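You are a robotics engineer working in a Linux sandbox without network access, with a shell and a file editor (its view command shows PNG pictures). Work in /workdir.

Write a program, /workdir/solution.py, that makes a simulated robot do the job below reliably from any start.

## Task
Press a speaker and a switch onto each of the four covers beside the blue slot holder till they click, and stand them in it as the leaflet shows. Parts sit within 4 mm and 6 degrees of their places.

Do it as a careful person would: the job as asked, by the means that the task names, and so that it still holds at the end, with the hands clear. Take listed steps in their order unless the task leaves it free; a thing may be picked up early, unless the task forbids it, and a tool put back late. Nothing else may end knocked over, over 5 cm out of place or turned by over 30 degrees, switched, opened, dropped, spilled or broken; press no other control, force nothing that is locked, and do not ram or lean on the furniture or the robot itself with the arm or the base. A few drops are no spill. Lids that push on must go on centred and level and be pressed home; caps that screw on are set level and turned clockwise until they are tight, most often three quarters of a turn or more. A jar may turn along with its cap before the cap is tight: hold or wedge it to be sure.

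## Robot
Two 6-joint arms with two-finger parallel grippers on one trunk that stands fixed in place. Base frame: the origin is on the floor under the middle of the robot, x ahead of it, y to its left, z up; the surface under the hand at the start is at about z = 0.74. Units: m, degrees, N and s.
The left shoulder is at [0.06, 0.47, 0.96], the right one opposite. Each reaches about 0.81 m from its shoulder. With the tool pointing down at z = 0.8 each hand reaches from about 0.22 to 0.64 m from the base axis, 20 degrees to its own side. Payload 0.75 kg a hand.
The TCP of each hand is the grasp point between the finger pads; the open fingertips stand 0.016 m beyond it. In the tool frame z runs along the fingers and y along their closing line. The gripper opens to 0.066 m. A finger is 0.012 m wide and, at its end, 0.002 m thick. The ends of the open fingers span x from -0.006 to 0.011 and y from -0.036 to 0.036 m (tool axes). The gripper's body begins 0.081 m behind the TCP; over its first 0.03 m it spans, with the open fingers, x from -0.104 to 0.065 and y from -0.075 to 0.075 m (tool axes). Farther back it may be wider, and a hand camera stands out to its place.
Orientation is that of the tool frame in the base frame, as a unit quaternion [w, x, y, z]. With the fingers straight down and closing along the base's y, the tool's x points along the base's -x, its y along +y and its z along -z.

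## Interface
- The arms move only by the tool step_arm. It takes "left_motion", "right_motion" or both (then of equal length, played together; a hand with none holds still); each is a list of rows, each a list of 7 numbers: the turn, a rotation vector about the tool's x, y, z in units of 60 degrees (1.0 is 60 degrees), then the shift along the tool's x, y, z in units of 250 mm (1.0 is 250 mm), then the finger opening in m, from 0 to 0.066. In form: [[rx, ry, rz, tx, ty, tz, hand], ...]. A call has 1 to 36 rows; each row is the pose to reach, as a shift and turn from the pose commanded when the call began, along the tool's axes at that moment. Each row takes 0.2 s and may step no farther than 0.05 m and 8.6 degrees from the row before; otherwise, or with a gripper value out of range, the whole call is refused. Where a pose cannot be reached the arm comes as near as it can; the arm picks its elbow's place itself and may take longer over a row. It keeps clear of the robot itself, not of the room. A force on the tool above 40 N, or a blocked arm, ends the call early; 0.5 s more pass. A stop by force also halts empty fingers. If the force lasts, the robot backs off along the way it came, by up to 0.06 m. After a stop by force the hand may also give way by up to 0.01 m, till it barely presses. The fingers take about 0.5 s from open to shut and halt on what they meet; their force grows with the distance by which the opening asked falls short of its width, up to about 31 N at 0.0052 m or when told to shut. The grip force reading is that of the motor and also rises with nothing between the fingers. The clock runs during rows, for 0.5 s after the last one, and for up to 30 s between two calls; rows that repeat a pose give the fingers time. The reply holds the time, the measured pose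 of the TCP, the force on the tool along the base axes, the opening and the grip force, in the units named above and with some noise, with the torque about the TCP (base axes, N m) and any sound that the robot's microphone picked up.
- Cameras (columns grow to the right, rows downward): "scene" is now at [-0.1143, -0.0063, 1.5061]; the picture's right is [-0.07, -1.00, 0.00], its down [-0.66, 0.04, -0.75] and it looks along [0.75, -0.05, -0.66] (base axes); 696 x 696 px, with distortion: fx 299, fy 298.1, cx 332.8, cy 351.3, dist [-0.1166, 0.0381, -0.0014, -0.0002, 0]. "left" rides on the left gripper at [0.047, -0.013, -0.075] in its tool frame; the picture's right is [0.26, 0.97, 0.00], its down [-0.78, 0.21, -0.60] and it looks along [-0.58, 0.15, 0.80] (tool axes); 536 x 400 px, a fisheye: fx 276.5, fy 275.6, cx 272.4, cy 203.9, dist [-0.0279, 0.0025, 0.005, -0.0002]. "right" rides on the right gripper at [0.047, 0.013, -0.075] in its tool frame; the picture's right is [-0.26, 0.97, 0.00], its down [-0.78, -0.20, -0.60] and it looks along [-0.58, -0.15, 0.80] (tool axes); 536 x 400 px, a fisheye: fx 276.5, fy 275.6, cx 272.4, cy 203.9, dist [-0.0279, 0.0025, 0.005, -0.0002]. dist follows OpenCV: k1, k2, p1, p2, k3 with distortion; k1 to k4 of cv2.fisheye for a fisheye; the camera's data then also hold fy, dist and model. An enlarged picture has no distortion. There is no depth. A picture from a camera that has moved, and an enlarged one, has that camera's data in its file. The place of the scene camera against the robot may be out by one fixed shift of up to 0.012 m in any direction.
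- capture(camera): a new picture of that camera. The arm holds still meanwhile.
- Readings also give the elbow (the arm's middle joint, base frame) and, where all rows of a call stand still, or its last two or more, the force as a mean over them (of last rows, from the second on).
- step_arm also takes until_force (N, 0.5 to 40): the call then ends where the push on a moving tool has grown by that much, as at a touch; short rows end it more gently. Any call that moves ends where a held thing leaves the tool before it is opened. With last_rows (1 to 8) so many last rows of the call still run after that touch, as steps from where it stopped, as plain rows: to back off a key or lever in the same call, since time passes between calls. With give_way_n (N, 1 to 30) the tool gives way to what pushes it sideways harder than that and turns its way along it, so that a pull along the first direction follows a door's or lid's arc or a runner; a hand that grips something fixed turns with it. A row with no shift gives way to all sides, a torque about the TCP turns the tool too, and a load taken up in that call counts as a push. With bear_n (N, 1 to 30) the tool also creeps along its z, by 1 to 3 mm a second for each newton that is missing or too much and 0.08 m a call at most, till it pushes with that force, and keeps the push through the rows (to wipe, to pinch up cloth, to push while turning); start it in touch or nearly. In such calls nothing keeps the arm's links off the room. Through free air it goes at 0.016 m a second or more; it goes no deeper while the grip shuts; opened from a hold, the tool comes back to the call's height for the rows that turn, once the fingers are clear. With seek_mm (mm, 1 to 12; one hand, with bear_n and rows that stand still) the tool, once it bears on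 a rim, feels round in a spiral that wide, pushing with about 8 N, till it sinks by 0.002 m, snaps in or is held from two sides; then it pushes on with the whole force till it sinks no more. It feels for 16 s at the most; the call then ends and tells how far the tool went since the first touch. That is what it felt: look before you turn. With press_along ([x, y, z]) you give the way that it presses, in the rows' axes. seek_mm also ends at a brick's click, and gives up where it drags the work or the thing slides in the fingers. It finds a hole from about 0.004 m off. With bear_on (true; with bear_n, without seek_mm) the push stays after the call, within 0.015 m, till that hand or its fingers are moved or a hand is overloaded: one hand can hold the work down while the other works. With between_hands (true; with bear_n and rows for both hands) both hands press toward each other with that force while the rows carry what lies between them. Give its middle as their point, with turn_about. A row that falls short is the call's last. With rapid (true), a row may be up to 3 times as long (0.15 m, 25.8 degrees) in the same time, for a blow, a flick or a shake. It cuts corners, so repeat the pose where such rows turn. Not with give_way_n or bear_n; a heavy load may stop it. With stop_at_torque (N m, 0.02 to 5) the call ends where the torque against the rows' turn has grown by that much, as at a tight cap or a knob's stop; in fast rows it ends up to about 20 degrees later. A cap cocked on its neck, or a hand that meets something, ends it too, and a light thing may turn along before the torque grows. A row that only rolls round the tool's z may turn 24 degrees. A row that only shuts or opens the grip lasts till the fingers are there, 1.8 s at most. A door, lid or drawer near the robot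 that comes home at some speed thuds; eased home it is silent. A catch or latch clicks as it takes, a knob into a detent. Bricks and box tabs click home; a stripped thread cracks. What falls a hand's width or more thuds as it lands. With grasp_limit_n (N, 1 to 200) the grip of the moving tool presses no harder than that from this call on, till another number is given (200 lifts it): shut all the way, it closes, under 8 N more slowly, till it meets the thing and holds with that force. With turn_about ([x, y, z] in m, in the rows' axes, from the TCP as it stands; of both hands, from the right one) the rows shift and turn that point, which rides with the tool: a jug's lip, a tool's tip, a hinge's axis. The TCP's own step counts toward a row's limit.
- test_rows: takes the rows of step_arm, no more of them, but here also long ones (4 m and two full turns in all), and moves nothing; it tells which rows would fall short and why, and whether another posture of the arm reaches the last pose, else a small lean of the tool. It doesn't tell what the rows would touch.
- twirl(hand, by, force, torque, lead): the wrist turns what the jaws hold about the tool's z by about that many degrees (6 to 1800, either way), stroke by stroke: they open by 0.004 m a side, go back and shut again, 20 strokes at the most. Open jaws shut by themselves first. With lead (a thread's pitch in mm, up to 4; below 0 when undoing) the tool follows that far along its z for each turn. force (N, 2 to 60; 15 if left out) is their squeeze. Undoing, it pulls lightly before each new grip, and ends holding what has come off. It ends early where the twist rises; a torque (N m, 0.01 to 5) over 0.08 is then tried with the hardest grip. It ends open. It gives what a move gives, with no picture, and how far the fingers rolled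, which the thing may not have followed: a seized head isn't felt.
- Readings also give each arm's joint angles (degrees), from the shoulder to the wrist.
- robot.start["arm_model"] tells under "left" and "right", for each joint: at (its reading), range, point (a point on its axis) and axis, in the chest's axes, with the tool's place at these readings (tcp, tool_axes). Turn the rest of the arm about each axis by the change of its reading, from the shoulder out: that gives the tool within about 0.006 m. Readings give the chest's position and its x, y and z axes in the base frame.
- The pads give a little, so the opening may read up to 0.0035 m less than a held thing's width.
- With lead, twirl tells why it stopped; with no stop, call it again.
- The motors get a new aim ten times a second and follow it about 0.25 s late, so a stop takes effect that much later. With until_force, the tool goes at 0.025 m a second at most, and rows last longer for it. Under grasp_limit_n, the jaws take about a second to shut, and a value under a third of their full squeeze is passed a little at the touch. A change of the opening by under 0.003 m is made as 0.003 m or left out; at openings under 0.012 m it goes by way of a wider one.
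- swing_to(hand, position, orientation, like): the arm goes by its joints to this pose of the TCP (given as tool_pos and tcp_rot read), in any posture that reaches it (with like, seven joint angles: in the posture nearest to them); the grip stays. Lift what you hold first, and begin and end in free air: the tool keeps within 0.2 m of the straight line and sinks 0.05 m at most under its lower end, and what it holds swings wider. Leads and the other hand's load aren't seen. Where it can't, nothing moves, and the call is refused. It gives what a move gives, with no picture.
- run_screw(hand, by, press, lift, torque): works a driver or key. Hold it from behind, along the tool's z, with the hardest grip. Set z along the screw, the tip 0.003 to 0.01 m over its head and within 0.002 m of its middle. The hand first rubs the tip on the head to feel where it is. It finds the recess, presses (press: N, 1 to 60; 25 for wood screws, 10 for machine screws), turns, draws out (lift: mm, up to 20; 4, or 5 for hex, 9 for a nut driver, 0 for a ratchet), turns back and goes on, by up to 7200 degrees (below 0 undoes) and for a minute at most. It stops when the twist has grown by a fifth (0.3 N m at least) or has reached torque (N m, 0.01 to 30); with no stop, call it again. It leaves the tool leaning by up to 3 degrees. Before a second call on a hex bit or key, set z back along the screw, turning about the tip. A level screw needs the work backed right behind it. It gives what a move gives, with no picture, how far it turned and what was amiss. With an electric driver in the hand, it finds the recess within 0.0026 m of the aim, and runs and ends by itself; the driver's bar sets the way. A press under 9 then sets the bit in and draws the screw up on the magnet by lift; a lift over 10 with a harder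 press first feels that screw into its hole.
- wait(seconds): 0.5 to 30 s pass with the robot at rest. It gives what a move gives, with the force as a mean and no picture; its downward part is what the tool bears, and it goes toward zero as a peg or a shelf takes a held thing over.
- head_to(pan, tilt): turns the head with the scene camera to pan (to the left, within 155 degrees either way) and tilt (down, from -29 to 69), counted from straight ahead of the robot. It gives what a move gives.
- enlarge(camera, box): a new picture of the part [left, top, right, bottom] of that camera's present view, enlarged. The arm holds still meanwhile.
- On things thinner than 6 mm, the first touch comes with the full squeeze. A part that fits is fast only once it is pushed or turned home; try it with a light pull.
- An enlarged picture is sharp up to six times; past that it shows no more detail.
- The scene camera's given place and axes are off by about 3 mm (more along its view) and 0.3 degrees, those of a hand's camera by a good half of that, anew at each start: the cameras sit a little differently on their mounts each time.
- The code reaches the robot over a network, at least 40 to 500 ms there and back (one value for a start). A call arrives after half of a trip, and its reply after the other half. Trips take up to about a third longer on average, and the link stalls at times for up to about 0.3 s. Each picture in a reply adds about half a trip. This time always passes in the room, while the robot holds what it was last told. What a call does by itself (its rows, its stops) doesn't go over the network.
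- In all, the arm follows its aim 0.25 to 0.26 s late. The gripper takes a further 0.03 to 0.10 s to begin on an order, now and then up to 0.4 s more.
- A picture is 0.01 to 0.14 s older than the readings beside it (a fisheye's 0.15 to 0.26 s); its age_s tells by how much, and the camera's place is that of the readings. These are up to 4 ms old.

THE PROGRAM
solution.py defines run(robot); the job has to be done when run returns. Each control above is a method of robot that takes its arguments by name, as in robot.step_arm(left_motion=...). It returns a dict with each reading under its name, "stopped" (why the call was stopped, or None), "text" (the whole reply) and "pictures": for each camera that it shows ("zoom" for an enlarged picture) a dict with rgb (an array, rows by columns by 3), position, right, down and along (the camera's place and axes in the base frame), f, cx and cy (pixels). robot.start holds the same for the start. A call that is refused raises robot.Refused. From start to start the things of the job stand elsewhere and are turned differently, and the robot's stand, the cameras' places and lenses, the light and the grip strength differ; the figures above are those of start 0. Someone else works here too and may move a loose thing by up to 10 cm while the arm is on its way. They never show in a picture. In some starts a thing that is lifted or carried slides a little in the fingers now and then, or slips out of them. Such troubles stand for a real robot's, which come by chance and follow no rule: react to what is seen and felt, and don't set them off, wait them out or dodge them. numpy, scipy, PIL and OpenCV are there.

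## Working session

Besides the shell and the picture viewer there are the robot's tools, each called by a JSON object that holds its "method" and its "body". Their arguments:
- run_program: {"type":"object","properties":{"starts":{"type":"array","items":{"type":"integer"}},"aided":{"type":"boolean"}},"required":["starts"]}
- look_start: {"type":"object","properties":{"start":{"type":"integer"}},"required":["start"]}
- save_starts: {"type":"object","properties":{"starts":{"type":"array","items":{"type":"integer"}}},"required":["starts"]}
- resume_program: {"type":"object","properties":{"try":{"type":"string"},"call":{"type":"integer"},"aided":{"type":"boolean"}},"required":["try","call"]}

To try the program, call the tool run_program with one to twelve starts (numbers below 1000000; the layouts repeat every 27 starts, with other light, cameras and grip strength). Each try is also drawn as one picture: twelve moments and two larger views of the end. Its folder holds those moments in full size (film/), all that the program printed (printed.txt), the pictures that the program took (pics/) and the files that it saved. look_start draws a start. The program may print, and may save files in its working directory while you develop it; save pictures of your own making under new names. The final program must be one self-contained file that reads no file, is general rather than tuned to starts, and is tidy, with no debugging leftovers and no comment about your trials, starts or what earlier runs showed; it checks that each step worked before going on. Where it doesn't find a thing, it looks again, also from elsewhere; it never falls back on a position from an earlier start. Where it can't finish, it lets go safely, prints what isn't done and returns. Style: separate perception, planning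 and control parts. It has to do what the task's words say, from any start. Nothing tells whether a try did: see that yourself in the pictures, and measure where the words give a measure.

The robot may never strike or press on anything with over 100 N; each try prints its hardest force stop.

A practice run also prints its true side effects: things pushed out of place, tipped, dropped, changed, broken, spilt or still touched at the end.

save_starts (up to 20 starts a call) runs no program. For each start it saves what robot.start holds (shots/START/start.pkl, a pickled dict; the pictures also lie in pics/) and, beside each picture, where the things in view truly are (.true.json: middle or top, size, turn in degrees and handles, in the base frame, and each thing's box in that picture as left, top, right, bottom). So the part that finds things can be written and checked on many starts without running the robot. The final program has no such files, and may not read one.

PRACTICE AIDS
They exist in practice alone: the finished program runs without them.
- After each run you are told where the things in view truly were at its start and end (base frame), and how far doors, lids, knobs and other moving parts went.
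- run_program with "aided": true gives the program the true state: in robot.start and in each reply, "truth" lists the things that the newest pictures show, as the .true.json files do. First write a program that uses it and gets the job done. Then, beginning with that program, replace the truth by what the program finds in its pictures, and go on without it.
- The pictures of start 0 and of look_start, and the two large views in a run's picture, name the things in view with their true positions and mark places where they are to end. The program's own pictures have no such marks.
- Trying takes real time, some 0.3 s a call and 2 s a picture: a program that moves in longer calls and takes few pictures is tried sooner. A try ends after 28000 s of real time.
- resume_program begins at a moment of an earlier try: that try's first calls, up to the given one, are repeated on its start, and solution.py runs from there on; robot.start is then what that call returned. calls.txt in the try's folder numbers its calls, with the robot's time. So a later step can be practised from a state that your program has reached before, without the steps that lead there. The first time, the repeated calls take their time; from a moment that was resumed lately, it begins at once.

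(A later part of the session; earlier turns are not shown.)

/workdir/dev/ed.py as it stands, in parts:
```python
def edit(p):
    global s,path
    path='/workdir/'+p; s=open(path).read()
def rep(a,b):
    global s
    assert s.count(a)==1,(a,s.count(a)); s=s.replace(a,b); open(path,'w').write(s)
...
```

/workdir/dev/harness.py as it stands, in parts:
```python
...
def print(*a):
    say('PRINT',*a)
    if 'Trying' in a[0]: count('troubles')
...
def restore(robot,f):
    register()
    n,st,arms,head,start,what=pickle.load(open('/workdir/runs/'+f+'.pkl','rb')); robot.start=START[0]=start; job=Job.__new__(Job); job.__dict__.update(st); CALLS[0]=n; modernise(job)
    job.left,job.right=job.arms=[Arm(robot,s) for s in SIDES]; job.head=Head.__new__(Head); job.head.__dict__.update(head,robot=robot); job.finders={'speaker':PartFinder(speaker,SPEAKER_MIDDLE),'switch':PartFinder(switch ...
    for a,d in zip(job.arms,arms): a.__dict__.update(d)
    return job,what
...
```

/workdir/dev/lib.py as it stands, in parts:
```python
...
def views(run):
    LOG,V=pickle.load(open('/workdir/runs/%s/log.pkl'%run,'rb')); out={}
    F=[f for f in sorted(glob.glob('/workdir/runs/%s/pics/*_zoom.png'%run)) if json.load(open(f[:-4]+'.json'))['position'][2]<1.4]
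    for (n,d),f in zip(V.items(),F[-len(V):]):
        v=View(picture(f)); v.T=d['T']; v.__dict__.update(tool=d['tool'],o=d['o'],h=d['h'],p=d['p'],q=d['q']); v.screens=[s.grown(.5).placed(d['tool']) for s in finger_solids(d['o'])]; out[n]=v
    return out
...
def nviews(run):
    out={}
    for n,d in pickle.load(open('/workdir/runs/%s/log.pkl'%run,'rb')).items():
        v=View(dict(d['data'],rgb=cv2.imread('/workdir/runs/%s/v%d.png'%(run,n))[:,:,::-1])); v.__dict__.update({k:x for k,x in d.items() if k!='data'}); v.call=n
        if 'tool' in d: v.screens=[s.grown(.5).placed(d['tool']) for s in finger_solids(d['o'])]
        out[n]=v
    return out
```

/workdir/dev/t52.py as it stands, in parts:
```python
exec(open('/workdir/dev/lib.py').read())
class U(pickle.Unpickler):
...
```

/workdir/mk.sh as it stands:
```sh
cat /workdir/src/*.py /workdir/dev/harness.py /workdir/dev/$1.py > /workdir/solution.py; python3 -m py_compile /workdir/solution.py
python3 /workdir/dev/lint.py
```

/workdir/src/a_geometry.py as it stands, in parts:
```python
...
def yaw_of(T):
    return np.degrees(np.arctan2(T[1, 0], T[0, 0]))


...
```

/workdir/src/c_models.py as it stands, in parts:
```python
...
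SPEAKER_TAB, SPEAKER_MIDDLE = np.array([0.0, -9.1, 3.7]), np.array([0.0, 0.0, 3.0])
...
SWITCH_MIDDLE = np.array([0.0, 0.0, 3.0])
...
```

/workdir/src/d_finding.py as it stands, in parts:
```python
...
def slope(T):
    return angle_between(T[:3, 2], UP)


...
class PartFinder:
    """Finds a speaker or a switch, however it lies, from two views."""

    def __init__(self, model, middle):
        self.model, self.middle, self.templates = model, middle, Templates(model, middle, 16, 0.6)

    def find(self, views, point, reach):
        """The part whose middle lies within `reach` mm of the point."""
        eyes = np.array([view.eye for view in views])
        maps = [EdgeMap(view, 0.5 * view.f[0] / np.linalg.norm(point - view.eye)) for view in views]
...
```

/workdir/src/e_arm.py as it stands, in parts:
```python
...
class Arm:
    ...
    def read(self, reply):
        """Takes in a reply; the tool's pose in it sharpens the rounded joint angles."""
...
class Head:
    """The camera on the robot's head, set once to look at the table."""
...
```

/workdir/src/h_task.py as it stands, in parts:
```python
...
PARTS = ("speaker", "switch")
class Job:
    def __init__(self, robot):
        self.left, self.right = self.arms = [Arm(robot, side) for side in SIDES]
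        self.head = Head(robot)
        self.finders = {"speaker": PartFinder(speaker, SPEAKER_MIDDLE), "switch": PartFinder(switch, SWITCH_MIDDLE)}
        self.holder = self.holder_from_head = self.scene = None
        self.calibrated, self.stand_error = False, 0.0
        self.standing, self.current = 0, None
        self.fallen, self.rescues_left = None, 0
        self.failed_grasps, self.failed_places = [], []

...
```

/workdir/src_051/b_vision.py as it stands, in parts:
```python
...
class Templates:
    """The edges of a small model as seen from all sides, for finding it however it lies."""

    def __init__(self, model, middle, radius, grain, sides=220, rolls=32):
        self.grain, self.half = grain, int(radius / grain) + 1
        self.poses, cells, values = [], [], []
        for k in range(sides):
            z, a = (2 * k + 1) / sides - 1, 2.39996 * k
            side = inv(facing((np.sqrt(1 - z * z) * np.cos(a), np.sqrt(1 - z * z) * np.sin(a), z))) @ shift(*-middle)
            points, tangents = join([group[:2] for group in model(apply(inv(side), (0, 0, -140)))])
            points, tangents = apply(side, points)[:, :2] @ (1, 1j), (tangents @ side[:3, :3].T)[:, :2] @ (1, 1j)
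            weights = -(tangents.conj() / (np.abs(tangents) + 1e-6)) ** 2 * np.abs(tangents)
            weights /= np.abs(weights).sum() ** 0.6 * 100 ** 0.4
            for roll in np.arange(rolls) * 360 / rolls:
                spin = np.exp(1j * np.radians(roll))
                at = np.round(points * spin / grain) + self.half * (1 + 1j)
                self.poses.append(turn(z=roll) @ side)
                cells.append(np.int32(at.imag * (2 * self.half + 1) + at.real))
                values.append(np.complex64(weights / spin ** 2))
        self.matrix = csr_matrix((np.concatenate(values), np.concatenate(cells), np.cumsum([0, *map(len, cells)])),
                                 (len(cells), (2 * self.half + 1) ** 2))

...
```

View /tmp/m.png

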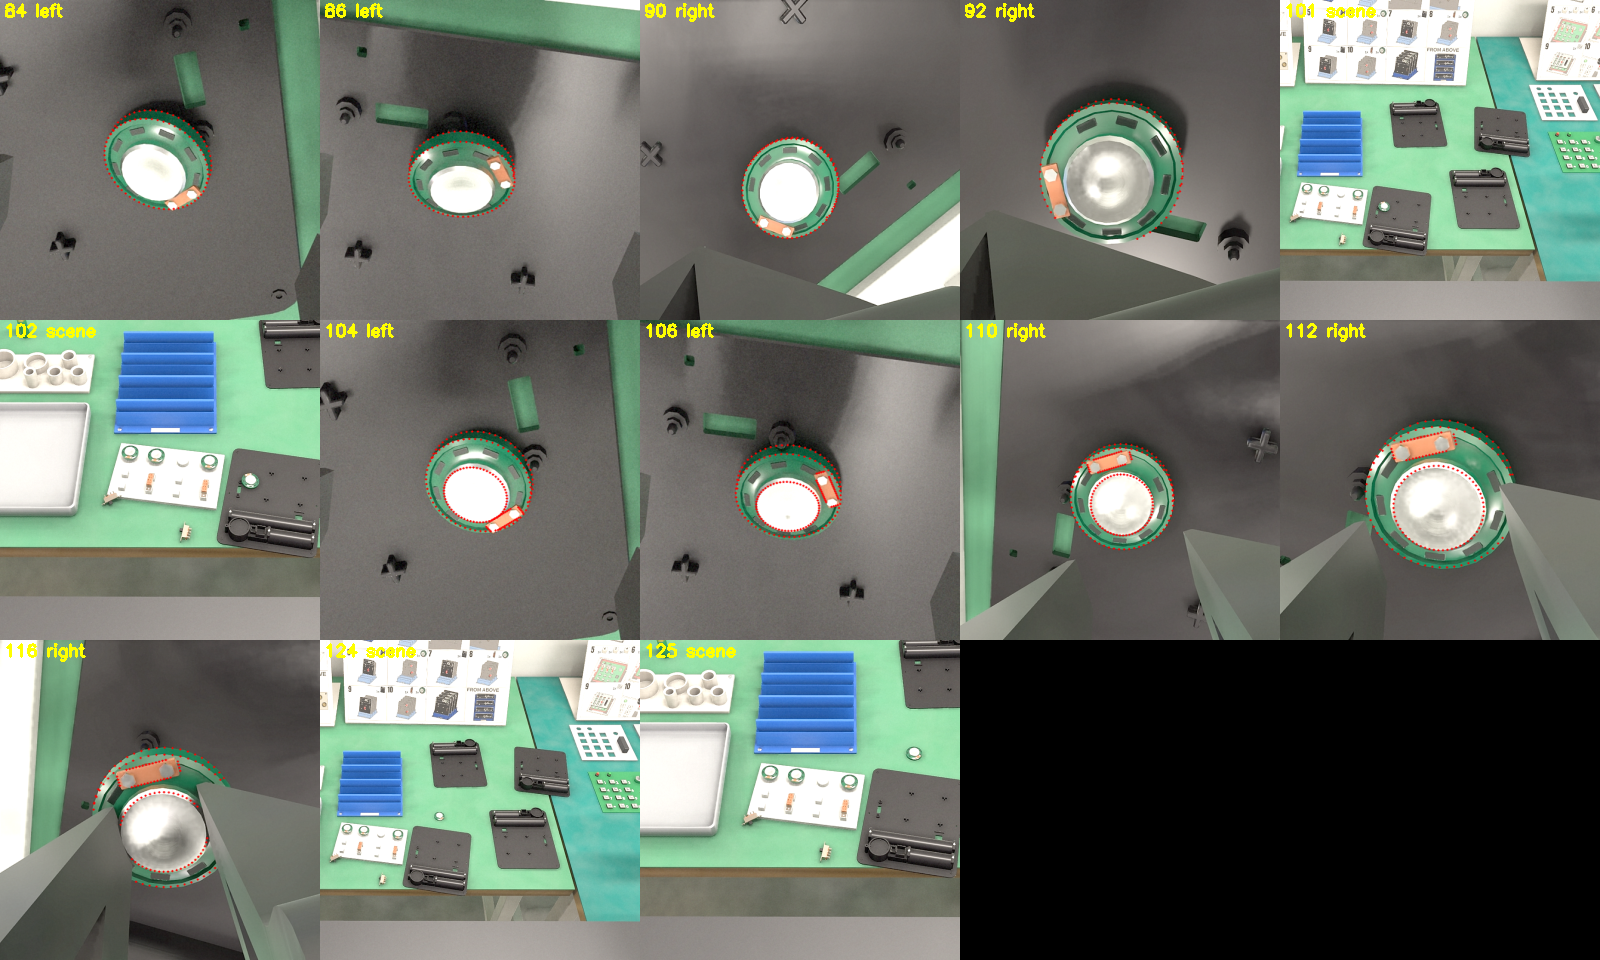

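```bash
cd /workdir; python3 - <<'E'
exec(open('/workdir/dev/ed.py').read())
edit('src/b_vision.py')
rep('''    """The edges of a small model as seen from all sides, for finding it however it lies."""

    def __init__(self, model, middle, radius, grain, sides=220, rolls=32):''','''    """The edges of a small model as seen from all sides, or from the upper share of them, for finding it."""

    def __init__(self, model, middle, share, radius=16, grain=0.6, sides=220, rolls=32):''')
rep("for k in range(sides):","for k in range(int(share * sides)):")
edit('src/d_finding.py')
rep('''    def __init__(self, model, middle):
        self.model, self.middle, self.templates = model, middle, Templates(model, middle, 16, 0.6)''','''    def __init__(self, kind):
        self.model, self.middle, share = (speaker, SPEAKER_MIDDLE, 0.4) if kind == "speaker" else (switch, SWITCH_MIDDLE, 1)
        self.templates = Templates(self.model, self.middle, share)''')
rep('''"""Finds a speaker or a switch, however it lies, from two views."""''','''"""Finds from two views a switch however it lies, or a speaker that shows its magnet."""''')
edit('src/h_task.py')
rep('''        self.head = Head(robot)
        self.finders = {"speaker": PartFinder(speaker, SPEAKER_MIDDLE), "switch": PartFinder(switch, SWITCH_MIDDLE)}
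''','''        self.head, self.finders = Head(robot), {kind: PartFinder(kind) for kind in PARTS}
''')
edit('dev/harness.py')
rep("{'speaker':PartFinder(speaker,SPEAKER_MIDDLE),'switch':PartFinder(switch,SWITCH_MIDDLE)}","{k:PartFinder(k) for k in PARTS}")
E
python3 - <<'E'
exec(open('/workdir/dev/lib.py').read())
V=nviews('052_start36'); F=PartFinder('speaker')
for a,b in ((84,86),(104,106)):
    t=time.time(); f=F.find([V[a],V[b]],V[a].p,9); print(f.share,f.hits,f.T[:3,3],yaw_of(f.T),slope(f.T),time.time()-t)
E
cat dev/x21.py; cat dev/sum.py; sh mk.sh x21 | grep -v "no attr"
```

```text
0.5799457994579946 214 [381.41 -54.23 744.58] 107.83079192256888 16.96220661447926 1.6817262172698975
0.5540540540540541 205 [381.13 -56.98 742.84] 107.0972059404726 9.200731503878906 1.5958945751190186
LIMIT.update(troubles=9,time=1700,set_downs=9)
def experiment(robot): _run(robot)
import sys,glob,re,json
for d in sorted(glob.glob('/workdir/runs/%s_start*'%sys.argv[1]),key=lambda d:int(d.split('start')[-1])):
    L=open(d+'/log.txt').read().split('\n'); print('==',d.split('/')[-1],L[-2][:40])
    for i,l in enumerate(L):
        if re.search(r'PRINT|Traceback|Error|REFUSED|STOP (?!.*it sank and bears)|SOUND (?!snap)|press \w+ False|NONE|SLIDE_STANDING l|SET_DOWN [lr]|XXX|-> \((clear|put)',l): print('  ',l[:170])
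    print('   stand err',*[l.split('->')[1].split()[0] for l in L if 'MEASURE_STANDING ->' in l])
```

{"method": "run_program", "body": {"starts": [20,21,22,23,24,25,26,31,32,33,34,35]}}

```text
start 20: the program ran to its end; ended at 916 s after 527 calls; force stops 0; side effects: none; picture: runs/054_start20/film.png
truly, at the start (base frame, m): bare safe cover middle [0.356, -0.145, 0.749], turned -89.0 degrees; bare safe cover middle [0.362, -0.312, 0.749], turned -90.0 degrees; bare safe cover middle [0.602, -0.114, 0.749], turned 10.0 degrees; bare safe cover middle [0.56, -0.311, 0.749], turned 75.0 degrees; green safe speaker middle [0.36, 0.13, 0.756], turned -88.0 degrees; silver power switch middle [0.277, 0.138, 0.743], turned -40.0 degrees; green safe speaker middle [0.362, 0.094, 0.756], turned -88.0 degrees; silver power switch middle [0.322, -0.053, 0.743], turned -78.0 degrees; green safe speaker middle [0.363, 0.058, 0.756], turned -88.0 degrees; silver power switch middle [0.264, 0.009, 0.743], turned -20.0 degrees; green safe speaker middle [0.364, 0.022, 0.756], turned -88.0 degrees; silver power switch middle [0.338, 0.007, 0.749], turned 27.0 degrees; white parts board middle [0.34, 0.075, 0.747], turned -88.0 degrees; green circuit board middle [0.485, -0.517, 0.752], turned -90.0 degrees; grey tray middle [0.365, 0.255, 0.751], turned -90.0 degrees; silver face plate middle [0.65, -0.518, 0.749], turned -90.0 degrees
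truly, at the end (base frame, m): bare safe cover middle [0.576, 0.061, 0.821], turned -90.0 degrees; bare safe cover middle [0.486, 0.06, 0.821], turned -90.0 degrees; bare safe cover middle [0.441, 0.06, 0.821], turned -90.0 degrees; bare safe cover middle [0.531, 0.061, 0.821], turned -90.0 degrees; green safe speaker middle [0.447, 0.024, 0.878], turned -90.0 degrees; silver power switch middle [0.441, 0.015, 0.813], turned -90.0 degrees; green safe speaker middle [0.537, 0.025, 0.878], turned -90.0 degrees; silver power switch middle [0.486, 0.015, 0.813], turned -90.0 degrees; green safe speaker middle [0.582, 0.025, 0.878], turned -90.0 degrees; silver power switch middle [0.531, 0.016, 0.813], turned -90.0 degrees; green safe speaker middle [0.492, 0.024, 0.878], turned -90.0 degrees; silver power switch middle [0.576, 0.016, 0.813], turned -90.0 degrees; yellow cloth middle [0.402, 0.487, 0.756], its own corners [[0.371, 0.569, 0.741], [0.322, 0.481, 0.76], [0.366, 0.383, 0.741], [0.487, 0.493, 0.741]], 30% lying open; green circuit board middle [0.485, -0.517, 0.752], turned -90.0 degrees; grey tray middle [0.365, 0.255, 0.751], turned -90.0 degrees; black loupe middle [0.565, 0.44, 0.755], turned -90.0 degrees

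start 21: the program ran to its end; ended at 1015 s after 578 calls; force stops 0; side effects: none; picture: runs/054_start21/film.png
truly, at the start (base frame, m): bare safe cover middle [0.412, -0.069, 0.749], turned -87.0 degrees; bare safe cover middle [0.391, -0.215, 0.749], turned -91.0 degrees; bare safe cover middle [0.59, -0.055, 0.749], turned -87.0 degrees; bare safe cover middle [0.594, -0.212, 0.749], turned -92.0 degrees; green safe speaker middle [0.399, 0.16, 0.756], turned -90.0 degrees; silver power switch middle [0.354, 0.188, 0.746], turned 28.0 degrees; green safe speaker middle [0.399, 0.124, 0.756], turned -90.0 degrees; silver power switch middle [0.302, 0.235, 0.743], turned 168.0 degrees; green safe speaker middle [0.399, 0.088, 0.756], turned -90.0 degrees; silver power switch middle [0.3, 0.109, 0.743], turned 85.0 degrees; green safe speaker middle [0.399, 0.052, 0.756], turned -90.0 degrees; silver power switch middle [0.357, 0.052, 0.757], turned -90.0 degrees; white parts board middle [0.377, 0.106, 0.747], turned -90.0 degrees; grey tray middle [0.415, 0.305, 0.751], turned -90.0 degrees
truly, at the end (base frame, m): bare safe cover middle [0.626, 0.112, 0.821], turned -90.0 degrees; bare safe cover middle [0.581, 0.11, 0.821], turned -90.0 degrees; bare safe cover middle [0.491, 0.111, 0.821], turned -90.0 degrees; bare safe cover middle [0.536, 0.11, 0.821], turned -90.0 degrees; green safe speaker middle [0.497, 0.075, 0.878], turned -90.0 degrees; silver power switch middle [0.491, 0.066, 0.813], turned -90.0 degrees; green safe speaker middle [0.542, 0.074, 0.878], turned -90.0 degrees; silver power switch middle [0.536, 0.065, 0.813], turned -90.0 degrees; green safe speaker middle [0.587, 0.074, 0.878], turned -90.0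 degrees; silver power switch middle [0.581, 0.065, 0.813], turned -90.0 degrees; green safe speaker middle [0.632, 0.076, 0.878], turned -90.0 degrees; silver power switch middle [0.626, 0.067, 0.813], turned -90.0 degrees; yellow cloth middle [0.452, 0.537, 0.756], its own corners [[0.421, 0.619, 0.741], [0.372, 0.532, 0.76], [0.416, 0.433, 0.741], [0.537, 0.543, 0.741]], 30% lying open; grey tray middle [0.415, 0.305, 0.751], turned -90.0 degrees; green circuit board middle [0.535, -0.467, 0.752], turned -90.0 degrees; red door shell middle [0.535, -0.634, 0.748], turned -90.0 degrees

start 22: the program ran to its end; ended at 620 s after 394 calls; force stops 0; side effects: none; picture: runs/054_start22/film.png
truly, at the start (base frame, m): bare safe cover middle [0.388, -0.035, 0.749], turned -97.0 degrees; bare safe cover middle [0.413, -0.197, 0.749], turned 79.0 degrees; bare safe cover middle [0.598, 0.007, 0.749], turned 175.0 degrees; bare safe cover middle [0.661, -0.17, 0.749], turned 80.0 degrees; green safe speaker middle [0.412, 0.214, 0.756], turned -91.0 degrees; silver power switch middle [0.37, 0.215, 0.757], turned -91.0 degrees; green safe speaker middle [0.412, 0.178, 0.756], turned -91.0 degrees; silver power switch middle [0.31, 0.211, 0.743], turned 58.0 degrees; green safe speaker middle [0.411, 0.142, 0.756], turned -91.0 degrees; silver power switch middle [0.312, 0.165, 0.743], turned -44.0 degrees; green safe speaker middle [0.41, 0.106, 0.756], turned -91.0 degrees; silver power switch middle [0.307, 0.109, 0.743], turned -18.0 degrees; white parts board middle [0.389, 0.161, 0.747], turned -91.0 degrees; grey tray middle [0.415, 0.355, 0.751], turned -90.0 degrees
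truly, at the end (base frame, m): bare safe cover middle [0.626, 0.162, 0.821], turned -90.0 degrees; bare safe cover middle [0.581, 0.16, 0.821], turned -90.0 degrees; bare safe cover middle [0.598, 0.007, 0.749], turned 175.0 degrees; bare safe cover middle [0.536, 0.16, 0.821], turned -90.0 degrees; green safe speaker middle [0.412, 0.214, 0.756], turned -91.0 degrees; silver power switch middle [0.536, 0.115, 0.813], turned -90.0 degrees; green safe speaker middle [0.542, 0.124, 0.878], turned -90.0 degrees; silver power switch middle [0.31, 0.211, 0.743], turned 58.0 degrees; green safe speaker middle [0.587, 0.124, 0.878], turned -90.0 degrees; silver power switch middle [0.581, 0.115, 0.813], turned -90.0 degrees; green safe speaker middle [0.632, 0.126, 0.878], turned -90.0 degrees; silver power switch middle [0.626, 0.117, 0.813], turned -90.0 degrees; grey tray middle [0.415, 0.355, 0.751], turned -90.0 degrees; yellow cloth middle [0.452, 0.587, 0.756], its own corners [[0.421, 0.669, 0.741], [0.372, 0.582, 0.76], [0.416, 0.483, 0.741], [0.537, 0.593, 0.741]], 30% lying open; green circuit board middle [0.535, -0.417, 0.752], turned -90.0 degrees; red door shell middle [0.535, -0.584, 0.748], turned -90.0 degrees

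start 23: the program ran to its end; ended at 344 s after 186 calls; force stops 0; side effects: none; picture: runs/054_start23/film.png
truly, at the start (base frame, m): bare safe cover middle [0.435, -0.122, 0.749], turned 0.0 degrees; bare safe cover middle [0.381, -0.319, 0.749], turned -132.0 degrees; bare safe cover middle [0.61, -0.105, 0.749], turned -88.0 degrees; bare safe cover middle [0.59, -0.322, 0.749], turned 24.0 degrees; green safe speaker middle [0.418, 0.101, 0.756], turned -87.0 degrees; silver power switch middle [0.326, 0.129, 0.743], turned -65.0 degrees; green safe speaker middle [0.42, 0.065, 0.756], turned -87.0 degrees; silver power switch middle [0.31, 0.054, 0.743], turned -49.0 degrees; green safe speaker middle [0.421, 0.03, 0.756], turned -87.0 degrees; silver power switch middle [0.369, 0.079, 0.749], turned 102.0 degrees; green safe speaker middle [0.423, -0.006, 0.756], turned -87.0 degrees; silver power switch middle [0.32, -0.057, 0.743], turned 142.0 degrees; white parts board middle [0.399, 0.046, 0.747], turned -87.0 degrees; grey tray middle [0.415, 0.255, 0.751], turned -90.0 degrees
truly, at the end (base frame, m): bare safe cover middle [0.357, -0.098, 0.749], turned 80.0 degrees; bare safe cover middle [0.381, -0.319, 0.749], turned -132.0 degrees; bare safe cover middle [0.61, -0.105, 0.749], turned -88.0 degrees; bare safe cover middle [0.59, -0.322, 0.749], turned 24.0 degrees; green safe speaker middle [0.418, 0.101, 0.756], turned -87.0 degrees; silver power switch middle [0.326, 0.129, 0.743], turned -65.0 degrees; green safe speaker middle [0.307, -0.053, 0.758], turned 80.0 degrees; silver power switch middle [0.31, 0.054, 0.743], turned -49.0 degrees; green safe speaker middle [0.421, 0.029, 0.756], turned -87.0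 degrees; silver power switch middle [0.372, -0.055, 0.748], turned 80.0 degrees; green safe speaker middle [0.423, -0.006, 0.756], turned -87.0 degrees; silver power switch middle [0.317, 0.017, 0.743], turned 93.0 degrees; yellow cloth middle [0.452, 0.487, 0.756], its own corners [[0.421, 0.569, 0.741], [0.372, 0.481, 0.76], [0.416, 0.383, 0.741], [0.537, 0.493, 0.741]], 30% lying open; green circuit board middle [0.535, -0.517, 0.752], turned -90.0 degrees; grey tray middle [0.415, 0.255, 0.751], turned -90.0 degrees; black loupe middle [0.615, 0.44, 0.755], turned -90.0 degrees

start 24: the program ran to its end; ended at 1702 s after 738 calls; force stops 0; side effects: none; picture: runs/054_start24/film.png
truly, at the start (base frame, m): bare safe cover middle [0.355, -0.118, 0.749], turned -93.0 degrees; bare safe cover middle [0.363, -0.327, 0.749], turned 84.0 degrees; bare safe cover middle [0.564, -0.096, 0.749], turned 174.0 degrees; bare safe cover middle [0.599, -0.267, 0.749], turned -90.0 degrees; green safe speaker middle [0.355, 0.121, 0.756], turned -90.0 degrees; silver power switch middle [0.304, 0.099, 0.749], turned -23.0 degrees; green safe speaker middle [0.355, 0.085, 0.756], turned -90.0 degrees; silver power switch middle [0.259, 0.081, 0.743], turned 162.0 degrees; green safe speaker middle [0.355, 0.049, 0.756], turned -90.0 degrees; silver power switch middle [0.304, -0.021, 0.743], turned -92.0 degrees; green safe speaker middle [0.355, 0.013, 0.756], turned -90.0 degrees; silver power switch middle [0.307, 0.061, 0.749], turned 28.0 degrees; white parts board middle [0.333, 0.067, 0.747], turned -90.0 degrees; grey tray middle [0.365, 0.255, 0.751], turned -90.0 degrees
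truly, at the end (base frame, m): bare safe cover middle [0.576, 0.061, 0.821], turned -90.0 degrees; bare safe cover middle [0.531, 0.061, 0.821], turned -90.0 degrees; bare safe cover middle [0.317, -0.091, 0.749], turned 80.0 degrees; bare safe cover middle [0.599, -0.267, 0.749], turned -90.0 degrees; green safe speaker middle [0.355, 0.121, 0.756], turned -90.0 degrees; silver power switch middle [0.45, 0.149, 0.743], turned -178.0 degrees; green safe speaker middle [0.537, 0.025, 0.878], turned -90.0 degrees; silver power switch middle [0.531, 0.016, 0.813], turned -90.0 degrees; green safe speaker middle [0.582, 0.025, 0.878], turned -91.0 degrees; silver power switch middle [0.576, 0.016, 0.813], turned -90.0 degrees; green safe speaker middle [0.268, -0.046, 0.758], turned 80.0 degrees; silver power switch middle [0.307, 0.059, 0.749], turned 32.0 degrees; yellow cloth middle [0.402, 0.487, 0.756], its own corners [[0.371, 0.569, 0.741], [0.322, 0.481, 0.76], [0.366, 0.383, 0.741], [0.487, 0.493, 0.741]], 30% lying open; green circuit board middle [0.485, -0.517, 0.752], turned -90.0 degrees; grey tray middle [0.365, 0.255, 0.751], turned -90.0 degrees; black loupe middle [0.565, 0.44, 0.755], turned -90.0 degrees

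start 25: the program ran to its end; ended at 1180 s after 625 calls; force stops 0; side effects: none; picture: runs/054_start25/film.png
truly, at the start (base frame, m): bare safe cover middle [0.394, -0.051, 0.749], turned -83.0 degrees; bare safe cover middle [0.388, -0.282, 0.749], turned -24.0 degrees; bare safe cover middle [0.608, -0.057, 0.749], turned -99.0 degrees; bare safe cover middle [0.633, -0.287, 0.749], turned -23.0 degrees; green safe speaker middle [0.403, 0.163, 0.756], turned -88.0 degrees; silver power switch middle [0.309, 0.19, 0.743], turned 105.0 degrees; green safe speaker middle [0.404, 0.127, 0.756], turned -88.0 degrees; silver power switch middle [0.36, 0.153, 0.749], turned -82.0 degrees; green safe speaker middle [0.405, 0.091, 0.756], turned -88.0 degrees; silver power switch middle [0.363, 0.09, 0.757], turned -88.0 degrees; green safe speaker middle [0.406, 0.055, 0.756], turned -88.0 degrees; silver power switch middle [0.3, 0.122, 0.743], turned 93.0 degrees; white parts board middle [0.382, 0.108, 0.747], turned -88.0 degrees; grey tray middle [0.415, 0.305, 0.751], turned -90.0 degrees; green test cell middle [0.66, 0.34, 0.765], turned -90.0 degrees; green test cell middle [0.615, 0.43, 0.765], turned -90.0 degrees
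truly, at the end (base frame, m): bare safe cover middle [0.626, 0.111, 0.821], turned -90.0 degrees; bare safe cover middle [0.581, 0.11, 0.821], turned -90.0 degrees; bare safe cover middle [0.491, 0.11, 0.821], turned -90.0 degrees; bare safe cover middle [0.536, 0.111, 0.821], turned -90.0 degrees; green safe speaker middle [0.497, 0.074, 0.878], turned -90.0 degrees; silver power switch middle [0.536, 0.066, 0.813], turned -90.0 degrees; green safe speaker middle [0.542, 0.075, 0.878], turned -90.0 degrees; silver power switch middle [0.491, 0.065, 0.813], turned -90.0 degrees; green safe speaker middle [0.587, 0.074, 0.878], turned -90.0 degrees; silver power switch middle [0.626, 0.066, 0.813], turned -90.0 degrees; green safe speaker middle [0.632, 0.075, 0.878], turned -90.0 degrees; silver power switch middle [0.581, 0.065, 0.813], turned -90.0 degrees; yellow cloth middle [0.452, 0.537, 0.756], its own corners [[0.421, 0.619, 0.741], [0.372, 0.531, 0.76], [0.416, 0.433, 0.741], [0.537, 0.543, 0.741]], 30% lying open; grey tray middle [0.415, 0.305, 0.751], turned -90.0 degrees; green circuit board middle [0.535, -0.467, 0.752], turned -90.0 degrees; red door shell middle [0.535, -0.634, 0.748], turned -90.0 degrees

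start 26: the program ran to its end; ended at 830 s after 496 calls; force stops 0; side effects: none; picture: runs/054_start26/film.png
truly, at the start (base frame, m): bare safe cover middle [0.398, -0.06, 0.749], turned -80.0 degrees; bare safe cover middle [0.438, -0.256, 0.749], turned 180.0 degrees; bare safe cover middle [0.605, -0.065, 0.749], turned -105.0 degrees; bare safe cover middle [0.642, -0.269, 0.749], turned 45.0 degrees; green safe speaker middle [0.411, 0.164, 0.756], turned -91.0 degrees; silver power switch middle [0.307, 0.192, 0.743], turned 91.0 degrees; green safe speaker middle [0.41, 0.128, 0.756], turned -91.0 degrees; silver power switch middle [0.368, 0.1, 0.754], turned 89.0 degrees; green safe speaker middle [0.409, 0.092, 0.756], turned -91.0 degrees; silver power switch middle [0.311, 0.114, 0.743], turned 20.0 degrees; green safe speaker middle [0.409, 0.056, 0.756], turned -91.0 degrees; silver power switch middle [0.335, 0.027, 0.743], turned -89.0 degrees; white parts board middle [0.388, 0.111, 0.747], turned -91.0 degrees; grey tray middle [0.415, 0.305, 0.751], turned -90.0 degrees
truly, at the end (base frame, m): bare safe cover middle [0.626, 0.111, 0.821], turned -90.0 degrees; bare safe cover middle [0.581, 0.11, 0.821], turned -90.0 degrees; bare safe cover middle [0.491, 0.109, 0.821], turned -90.0 degrees; bare safe cover middle [0.536, 0.109, 0.821], turned -90.0 degrees; green safe speaker middle [0.497, 0.073, 0.878], turned -90.0 degrees; silver power switch middle [0.491, 0.064, 0.813], turned -90.0 degrees; green safe speaker middle [0.542, 0.073, 0.878], turned -90.0 degrees; silver power switch middle [0.581, 0.065, 0.813], turned -90.0 degrees; green safe speaker middle [0.587, 0.074, 0.878], turned -90.0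 degrees; silver power switch middle [0.536, 0.064, 0.813], turned -90.0 degrees; green safe speaker middle [0.632, 0.075, 0.878], turned -90.0 degrees; silver power switch middle [0.626, 0.066, 0.813], turned -90.0 degrees; yellow cloth middle [0.452, 0.537, 0.756], its own corners [[0.421, 0.619, 0.741], [0.372, 0.531, 0.76], [0.416, 0.433, 0.741], [0.537, 0.543, 0.741]], 30% lying open; grey tray middle [0.415, 0.305, 0.751], turned -90.0 degrees; green circuit board middle [0.535, -0.467, 0.752], turned -90.0 degrees; red door shell middle [0.535, -0.634, 0.748], turned -90.0 degrees

start 31: the program ran to its end; ended at 1019 s after 502 calls; force stops 0; side effects: none; picture: runs/054_start31/film.png
truly, at the start (base frame, m): bare safe cover middle [0.355, -0.11, 0.749], turned -90.0 degrees; bare safe cover middle [0.367, -0.264, 0.749], turned -176.0 degrees; bare safe cover middle [0.598, -0.097, 0.749], turned -7.0 degrees; bare safe cover middle [0.553, -0.299, 0.749], turned -27.0 degrees; green safe speaker middle [0.368, 0.103, 0.756], turned -89.0 degrees; silver power switch middle [0.255, 0.133, 0.743], turned -35.0 degrees; green safe speaker middle [0.369, 0.067, 0.756], turned -89.0 degrees; silver power switch middle [0.29, 0.142, 0.743], turned -130.0 degrees; green safe speaker middle [0.369, 0.031, 0.756], turned -89.0 degrees; silver power switch middle [0.265, 0.036, 0.743], turned -163.0 degrees; green safe speaker middle [0.37, -0.005, 0.756], turned -89.0 degrees; silver power switch middle [0.32, 0.044, 0.749], turned -92.0 degrees; white parts board middle [0.347, 0.049, 0.747], turned -89.0 degrees; grey tray middle [0.365, 0.255, 0.751], turned -90.0 degrees
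truly, at the end (base frame, m): bare safe cover middle [0.576, 0.06, 0.821], turned -90.0 degrees; bare safe cover middle [0.486, 0.061, 0.821], turned -90.0 degrees; bare safe cover middle [0.441, 0.06, 0.821], turned -90.0 degrees; bare safe cover middle [0.531, 0.059, 0.821], turned -90.0 degrees; green safe speaker middle [0.492, 0.025, 0.878], turned -90.0 degrees; silver power switch middle [0.441, 0.015, 0.813], turned -90.0 degrees; green safe speaker middle [0.582, 0.024, 0.878], turned -90.0 degrees; silver power switch middle [0.486, 0.016, 0.813], turned -90.0 degrees; green safe speaker middle [0.537, 0.023, 0.878], turned -90.0 degrees; silver power switch middle [0.531, 0.014, 0.813], turned -90.0 degrees; green safe speaker middle [0.447, 0.024, 0.878], turned -89.0 degrees; silver power switch middle [0.576, 0.015, 0.813], turned -90.0 degrees; yellow cloth middle [0.402, 0.487, 0.756], its own corners [[0.371, 0.569, 0.741], [0.322, 0.481, 0.76], [0.366, 0.383, 0.741], [0.487, 0.493, 0.741]], 30% lying open; green circuit board middle [0.485, -0.517, 0.752], turned -90.0 degrees; grey tray middle [0.365, 0.255, 0.751], turned -90.0 degrees; black loupe middle [0.565, 0.44, 0.755], turned -90.0 degrees

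start 32: the program ran to its end; ended at 873 s after 497 calls; force stops 0; side effects: none; picture: runs/054_start32/film.png
truly, at the start (base frame, m): bare safe cover middle [0.385, -0.058, 0.749], turned -85.0 degrees; bare safe cover middle [0.393, -0.212, 0.749], turned -93.0 degrees; bare safe cover middle [0.599, -0.056, 0.749], turned -93.0 degrees; bare safe cover middle [0.594, -0.21, 0.749], turned -93.0 degrees; green safe speaker middle [0.403, 0.165, 0.756], turned -92.0 degrees; silver power switch middle [0.361, 0.166, 0.757], turned -92.0 degrees; green safe speaker middle [0.402, 0.129, 0.756], turned -92.0 degrees; silver power switch middle [0.301, 0.211, 0.743], turned 30.0 degrees; green safe speaker middle [0.401, 0.093, 0.756], turned -92.0 degrees; silver power switch middle [0.331, 0.097, 0.747], turned -170.0 degrees; green safe speaker middle [0.4, 0.057, 0.756], turned -92.0 degrees; silver power switch middle [0.305, 0.048, 0.743], turned -52.0 degrees; white parts board middle [0.38, 0.112, 0.747], turned -92.0 degrees; grey tray middle [0.415, 0.305, 0.751], turned -90.0 degrees; green test cell middle [0.66, 0.34, 0.765], turned -90.0 degrees; green test cell middle [0.615, 0.43, 0.765], turned -90.0 degrees
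truly, at the end (base frame, m): bare safe cover middle [0.626, 0.111, 0.821], turned -90.0 degrees; bare safe cover middle [0.581, 0.11, 0.821], turned -90.0 degrees; bare safe cover middle [0.491, 0.111, 0.821], turned -90.0 degrees; bare safe cover middle [0.536, 0.112, 0.821], turned -90.0 degrees; green safe speaker middle [0.497, 0.075, 0.878], turned -90.0 degrees; silver power switch middle [0.536, 0.067, 0.813], turned -90.0 degrees; green safe speaker middle [0.542, 0.076, 0.878], turned -90.0 degrees; silver power switch middle [0.491, 0.066, 0.813], turned -90.0 degrees; green safe speaker middle [0.587, 0.074, 0.878], turned -90.0 degrees; silver power switch middle [0.626, 0.066, 0.813], turned -90.0 degrees; green safe speaker middle [0.632, 0.075, 0.878], turned -90.0 degrees; silver power switch middle [0.581, 0.065, 0.813], turned -90.0 degrees; yellow cloth middle [0.452, 0.537, 0.756], its own corners [[0.421, 0.619, 0.741], [0.372, 0.531, 0.76], [0.416, 0.433, 0.741], [0.537, 0.543, 0.741]], 30% lying open; grey tray middle [0.415, 0.305, 0.751], turned -90.0 degrees; green circuit board middle [0.535, -0.467, 0.752], turned -90.0 degrees; red door shell middle [0.535, -0.634, 0.748], turned -90.0 degrees

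start 33: the program ran to its end; ended at 1466 s after 724 calls; force stops 0; side effects: none; picture: runs/054_start33/film.png
truly, at the start (base frame, m): bare safe cover middle [0.344, -0.006, 0.749], turned -93.0 degrees; bare safe cover middle [0.332, -0.153, 0.749], turned -88.0 degrees; bare safe cover middle [0.541, -0.026, 0.749], turned -129.0 degrees; bare safe cover middle [0.563, -0.238, 0.749], turned 68.0 degrees; green safe speaker middle [0.36, 0.219, 0.756], turned -85.0 degrees; silver power switch middle [0.299, 0.205, 0.749], turned 175.0 degrees; green safe speaker middle [0.363, 0.183, 0.756], turned -85.0 degrees; silver power switch middle [0.252, 0.284, 0.743], turned -168.0 degrees; green safe speaker middle [0.366, 0.147, 0.756], turned -85.0 degrees; silver power switch middle [0.311, 0.096, 0.752], turned -81.0 degrees; green safe speaker middle [0.369, 0.111, 0.756], turned -85.0 degrees; silver power switch middle [0.258, 0.1, 0.743], turned 21.0 degrees; white parts board middle [0.342, 0.163, 0.747], turned -85.0 degrees; grey tray middle [0.365, 0.355, 0.751], turned -90.0 degrees; green circuit board middle [0.485, -0.417, 0.752], turned -90.0 degrees
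truly, at the end (base frame, m): bare safe cover middle [0.576, 0.161, 0.821], turned -90.0 degrees; bare safe cover middle [0.531, 0.16, 0.821], turned -90.0 degrees; bare safe cover middle [0.352, -0.023, 0.749], turned 140.0 degrees; bare safe cover middle [0.486, 0.162, 0.821], turned -90.0 degrees; green safe speaker middle [0.492, 0.126, 0.878], turned -90.0 degrees; silver power switch middle [0.486, 0.117, 0.813], turned -90.0 degrees; green safe speaker middle [0.395, 0.146, 0.746], turned 98.0 degrees; silver power switch middle [0.252, 0.284, 0.743], turned -168.0 degrees; green safe speaker middle [0.537, 0.124, 0.878], turned -91.0 degrees; silver power switch middle [0.576, 0.116, 0.813], turned -90.0 degrees; green safe speaker middle [0.582, 0.125, 0.878], turned -90.0 degrees; silver power switch middle [0.531, 0.115, 0.813], turned -90.0 degrees; grey tray middle [0.365, 0.355, 0.751], turned -90.0 degrees; white parts board middle [0.342, 0.162, 0.747], turned -85.0 degrees; green circuit board middle [0.485, -0.417, 0.752], turned -90.0 degrees; red door shell middle [0.485, -0.584, 0.748], turned -90.0 degrees

start 34: the program ran to its end; ended at 1172 s after 570 calls; force stops 0; side effects: none; picture: runs/054_start34/film.png
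truly, at the start (base frame, m): bare safe cover middle [0.355, -0.01, 0.749], turned -90.0 degrees; bare safe cover middle [0.341, -0.16, 0.749], turned -90.0 degrees; bare safe cover middle [0.564, -0.014, 0.749], turned -93.0 degrees; bare safe cover middle [0.565, -0.223, 0.749], turned 123.0 degrees; green safe speaker middle [0.35, 0.202, 0.756], turned -85.0 degrees; silver power switch middle [0.266, 0.238, 0.743], turned 116.0 degrees; green safe speaker middle [0.354, 0.167, 0.756], turned -85.0 degrees; silver power switch middle [0.263, 0.194, 0.743], turned -68.0 degrees; green safe speaker middle [0.357, 0.131, 0.756], turned -85.0 degrees; silver power switch middle [0.268, 0.118, 0.743], turned -101.0 degrees; green safe speaker middle [0.361, 0.095, 0.756], turned -85.0 degrees; silver power switch middle [0.322, 0.113, 0.749], turned 26.0 degrees; white parts board middle [0.334, 0.147, 0.747], turned -85.0 degrees; grey tray middle [0.365, 0.355, 0.751], turned -90.0 degrees; green circuit board middle [0.485, -0.417, 0.752], turned -90.0 degrees
truly, at the end (base frame, m): bare safe cover middle [0.576, 0.16, 0.821], turned -90.0 degrees; bare safe cover middle [0.531, 0.16, 0.821], turned -90.0 degrees; bare safe cover middle [0.441, 0.161, 0.821], turned -90.0 degrees; bare safe cover middle [0.486, 0.16, 0.821], turned -90.0 degrees; green safe speaker middle [0.447, 0.126, 0.878], turned -90.0 degrees; silver power switch middle [0.486, 0.115, 0.813], turned -90.0 degrees; green safe speaker middle [0.492, 0.124, 0.878], turned -90.0 degrees; silver power switch middle [0.531, 0.115, 0.813], turned -90.0 degrees; green safe speaker middle [0.537, 0.124, 0.878], turned -90.0 degrees; silver power switch middle [0.576, 0.115, 0.813], turned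 -90.0 degrees; green safe speaker middle [0.582, 0.124, 0.878], turned -90.0 degrees; silver power switch middle [0.441, 0.116, 0.813], turned -90.0 degrees; yellow cloth middle [0.402, 0.587, 0.756], its own corners [[0.371, 0.669, 0.741], [0.322, 0.581, 0.76], [0.366, 0.483, 0.741], [0.487, 0.593, 0.741]], 30% lying open; grey tray middle [0.365, 0.355, 0.751], turned -90.0 degrees; green circuit board middle [0.485, -0.417, 0.752], turned -90.0 degrees; red door shell middle [0.485, -0.584, 0.748], turned -90.0 degrees

start 35: the program ran to its end; ended at 1253 s after 690 calls; force stops 0; side effects: none; picture: runs/054_start35/film.png
truly, at the start (base frame, m): bare safe cover middle [0.343, -0.014, 0.749], turned -95.0 degrees; bare safe cover middle [0.355, -0.165, 0.749], turned -90.0 degrees; bare safe cover middle [0.543, -0.031, 0.749], turned -99.0 degrees; bare safe cover middle [0.533, -0.248, 0.749], turned -73.0 degrees; green safe speaker middle [0.357, 0.206, 0.756], turned -93.0 degrees; silver power switch middle [0.317, 0.232, 0.748], turned 87.0 degrees; green safe speaker middle [0.355, 0.17, 0.756], turned -93.0 degrees; silver power switch middle [0.287, 0.185, 0.747], turned 177.0 degrees; green safe speaker middle [0.353, 0.134, 0.756], turned -93.0 degrees; silver power switch middle [0.314, 0.112, 0.75], turned 111.0 degrees; green safe speaker middle [0.351, 0.099, 0.756], turned -93.0 degrees; silver power switch middle [0.253, 0.087, 0.743], turned 131.0 degrees; white parts board middle [0.332, 0.154, 0.747], turned -93.0 degrees; grey tray middle [0.365, 0.355, 0.751], turned -90.0 degrees; green test cell middle [0.61, 0.39, 0.765], turned -90.0 degrees; green test cell middle [0.565, 0.48, 0.765], turned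 -90.0 degrees
truly, at the end (base frame, m): bare safe cover middle [0.576, 0.161, 0.821], turned -90.0 degrees; bare safe cover middle [0.531, 0.161, 0.821], turned -90.0 degrees; bare safe cover middle [0.441, 0.16, 0.821], turned -90.0 degrees; bare safe cover middle [0.486, 0.16, 0.821], turned -90.0 degrees; green safe speaker middle [0.447, 0.124, 0.878], turned -90.0 degrees; silver power switch middle [0.486, 0.115, 0.813], turned -90.0 degrees; green safe speaker middle [0.492, 0.124, 0.878], turned -90.0 degrees; silver power switch middle [0.531, 0.116, 0.813], turned -90.0 degrees; green safe speaker middle [0.537, 0.125, 0.878], turned -90.0 degrees; silver power switch middle [0.441, 0.115, 0.813], turned -90.0 degrees; green safe speaker middle [0.582, 0.125, 0.878], turned -90.0 degrees; silver power switch middle [0.576, 0.116, 0.813], turned -90.0 degrees; yellow cloth middle [0.402, 0.587, 0.756], its own corners [[0.371, 0.669, 0.741], [0.322, 0.581, 0.76], [0.366, 0.483, 0.741], [0.487, 0.593, 0.741]], 30% lying open; grey tray middle [0.365, 0.355, 0.751], turned -90.0 degrees; green circuit board middle [0.485, -0.417, 0.752], turned -90.0 degrees; red door shell middle [0.485, -0.584, 0.748], turned -90.0 degrees
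```

```bash
cd /workdir; python3 dev/sum.py 054 | cut -c1-160 | awk '{k=substr($0,index($0,"]")); if(k==p){n++} else {if(n)print "      x"n; n=0; print}; p=k}'
```

```text
== 054_start20 [527 916s] END cpu 144.20
   [41 53s] plan_next_cover -> (clear switch<[325.1 -55.4 745. ] 0> <[310. -80. 740.] 90>) cpu 2.0
   [49 72s] PRINT Trying again: no part can be picked.
   [527 916s] PRINT Done: all covers stand in the holder, each with its speaker and switch.
   stand err -0.59 -1.09 0.02 -0.44
== 054_start21 [578 1015s] END cpu 165.44
   [142 226s] PRINT Trying again: a cover is not where it was.
   [476 818s] PRINT Trying again: the left hand missed a switch.
   [503 876s] SET_DOWN left ()
   [578 1015s] PRINT Done: all covers stand in the holder, each with its speaker and switch.
   stand err -1.33 0.28 -0.27 -0.80
== 054_start22 [394 620s] END cpu 97.61
   [358 587s] PRINT Trying again: no cover can be brought to where both hands reach.
      x9
   [394 620s] PRINT ABORT troubles
   stand err -1.24 -0.13 0.66
== 054_start23 [186 343s] END cpu 87.83
   [41 58s] plan_next_cover -> (clear switch<[319.9 -58.9 745. ] 0> <[ 355. -100.  740.] 80>) cpu 1.4
   [55 94s] SET_DOWN right (<[ 355. -100.  740.] 80>)
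   [150 277s] PRINT Trying again: no cover can be brought to where both hands reach.
      x9
   [186 343s] PRINT ABORT troubles
   stand err
== 054_start24 [738 1702s] END cpu 378.69
   [291 635s] STOP stopped in row 13 (left hand): the held thing left the tool; the commanded pose is now the measured one
   [291 635s] SOUND thud
   [291 635s] PRINT Trying again: left arm: stopped in row 13 (left hand): the held thing left the tool; the commanded pose is now the measured one.
   [420 922s] SET_DOWN left ()
   [461 1033s] PRINT Trying again: no part can be picked.
      x7
   [738 1702s] PRINT ABORT time
   stand err 0.03 -0.14
== 054_start25 [625 1180s] END cpu 209.51
   [625 1180s] PRINT Done: all covers stand in the holder, each with its speaker and switch.
   stand err -1.12 0.41 -0.60 -0.02
== 054_start26 [496 830s] END cpu 117.35
   [496 830s] PRINT Done: all covers stand in the holder, each with its speaker and switch.
   stand err -1.55 -0.47 0.39 0.18
== 054_start31 [502 1019s] END cpu 123.54
   [275 552s] STOP stopped in row 16 (right hand): the held thing left the tool; the commanded pose is now the measured one
   [275 552s] PRINT Trying again: right arm: stopped in row 16 (right hand): the held thing left the tool; the commanded pose is now the measured one.
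   [502 1019s] PRINT Done: all covers stand in the holder, each with its speaker and switch.
   stand err -0.49 0.55 -1.35 0.04
== 054_start32 [497 873s] END cpu 116.99
   [497 873s] PRINT Done: all covers stand in the holder, each with its speaker and switch.
   stand err -0.93 0.92 -0.99 -1.16
== 054_start33 [724 1466s] END cpu 159.79
   [164 329s] STOP stopped in row 8 (right hand): the held thing left the tool; the commanded pose is now the measured one
   [164 329s] PRINT Trying again: right arm: stopped in row 8 (right hand): the held thing left the tool; the commanded pose is now the measured one.
   [351 719s] STOP stopped in row 3 (left hand): the held thing left the tool; the commanded pose is now the measured one
   [351 719s] PRINT Trying again: left arm: stopped in row 3 (left hand): the held thing left the tool; the commanded pose is now the measured one.
   [504 1034s] PRINT Trying again: the left hand missed a speaker.
   [548 1125s] STOP stopped in row 6 (left hand): the held thing left the tool; the commanded pose is now the measured one
   [548 1125s] PRINT Trying again: left arm: stopped in row 6 (left hand): the held thing left the tool; the commanded pose is now the measured one.
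   [571 1168s] PRINT Trying again: no part can be picked.
      x5
   [724 1466s] PRINT ABORT troubles
   stand err -0.92 -0.01 -1.45
== 054_start34 [570 1172s] END cpu 157.13
   [161 311s] PRINT Trying again: a cover is not where it was.
   [491 998s] SET_DOWN left ()
   [570 1172s] PRINT Done: all covers stand in the holder, each with its speaker and switch.
   stand err 0.33 0.23 -0.38 -1.41
== 054_start35 [690 1253s] END cpu 213.99
   [213 374s] PRINT Trying again: the left hand missed a switch.
   [245 449s] STOP stopped in row 14 (left hand): the held thing left the tool; the commanded pose is now the measured one
   [245 449s] SOUND thud
   [245 449s] PRINT Trying again: left arm: stopped in row 14 (left hand): the held thing left the tool; the commanded pose is now the measured one.
   [355 644s] STOP stopped in row 10 (left hand): the held thing left the tool; the commanded pose is now the measured one
   [355 644s] PRINT Trying again: left arm: stopped in row 10 (left hand): the held thing left the tool; the commanded pose is now the measured one.
   [455 838s]   press right False [ 4.  -3.  -1.1 -1.  -2.   0.8]
   [690 1253s] PRINT Done: all covers stand in the holder, each with its speaker and switch.
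   stand err -0.49 -1.41 0.22 0.37
```

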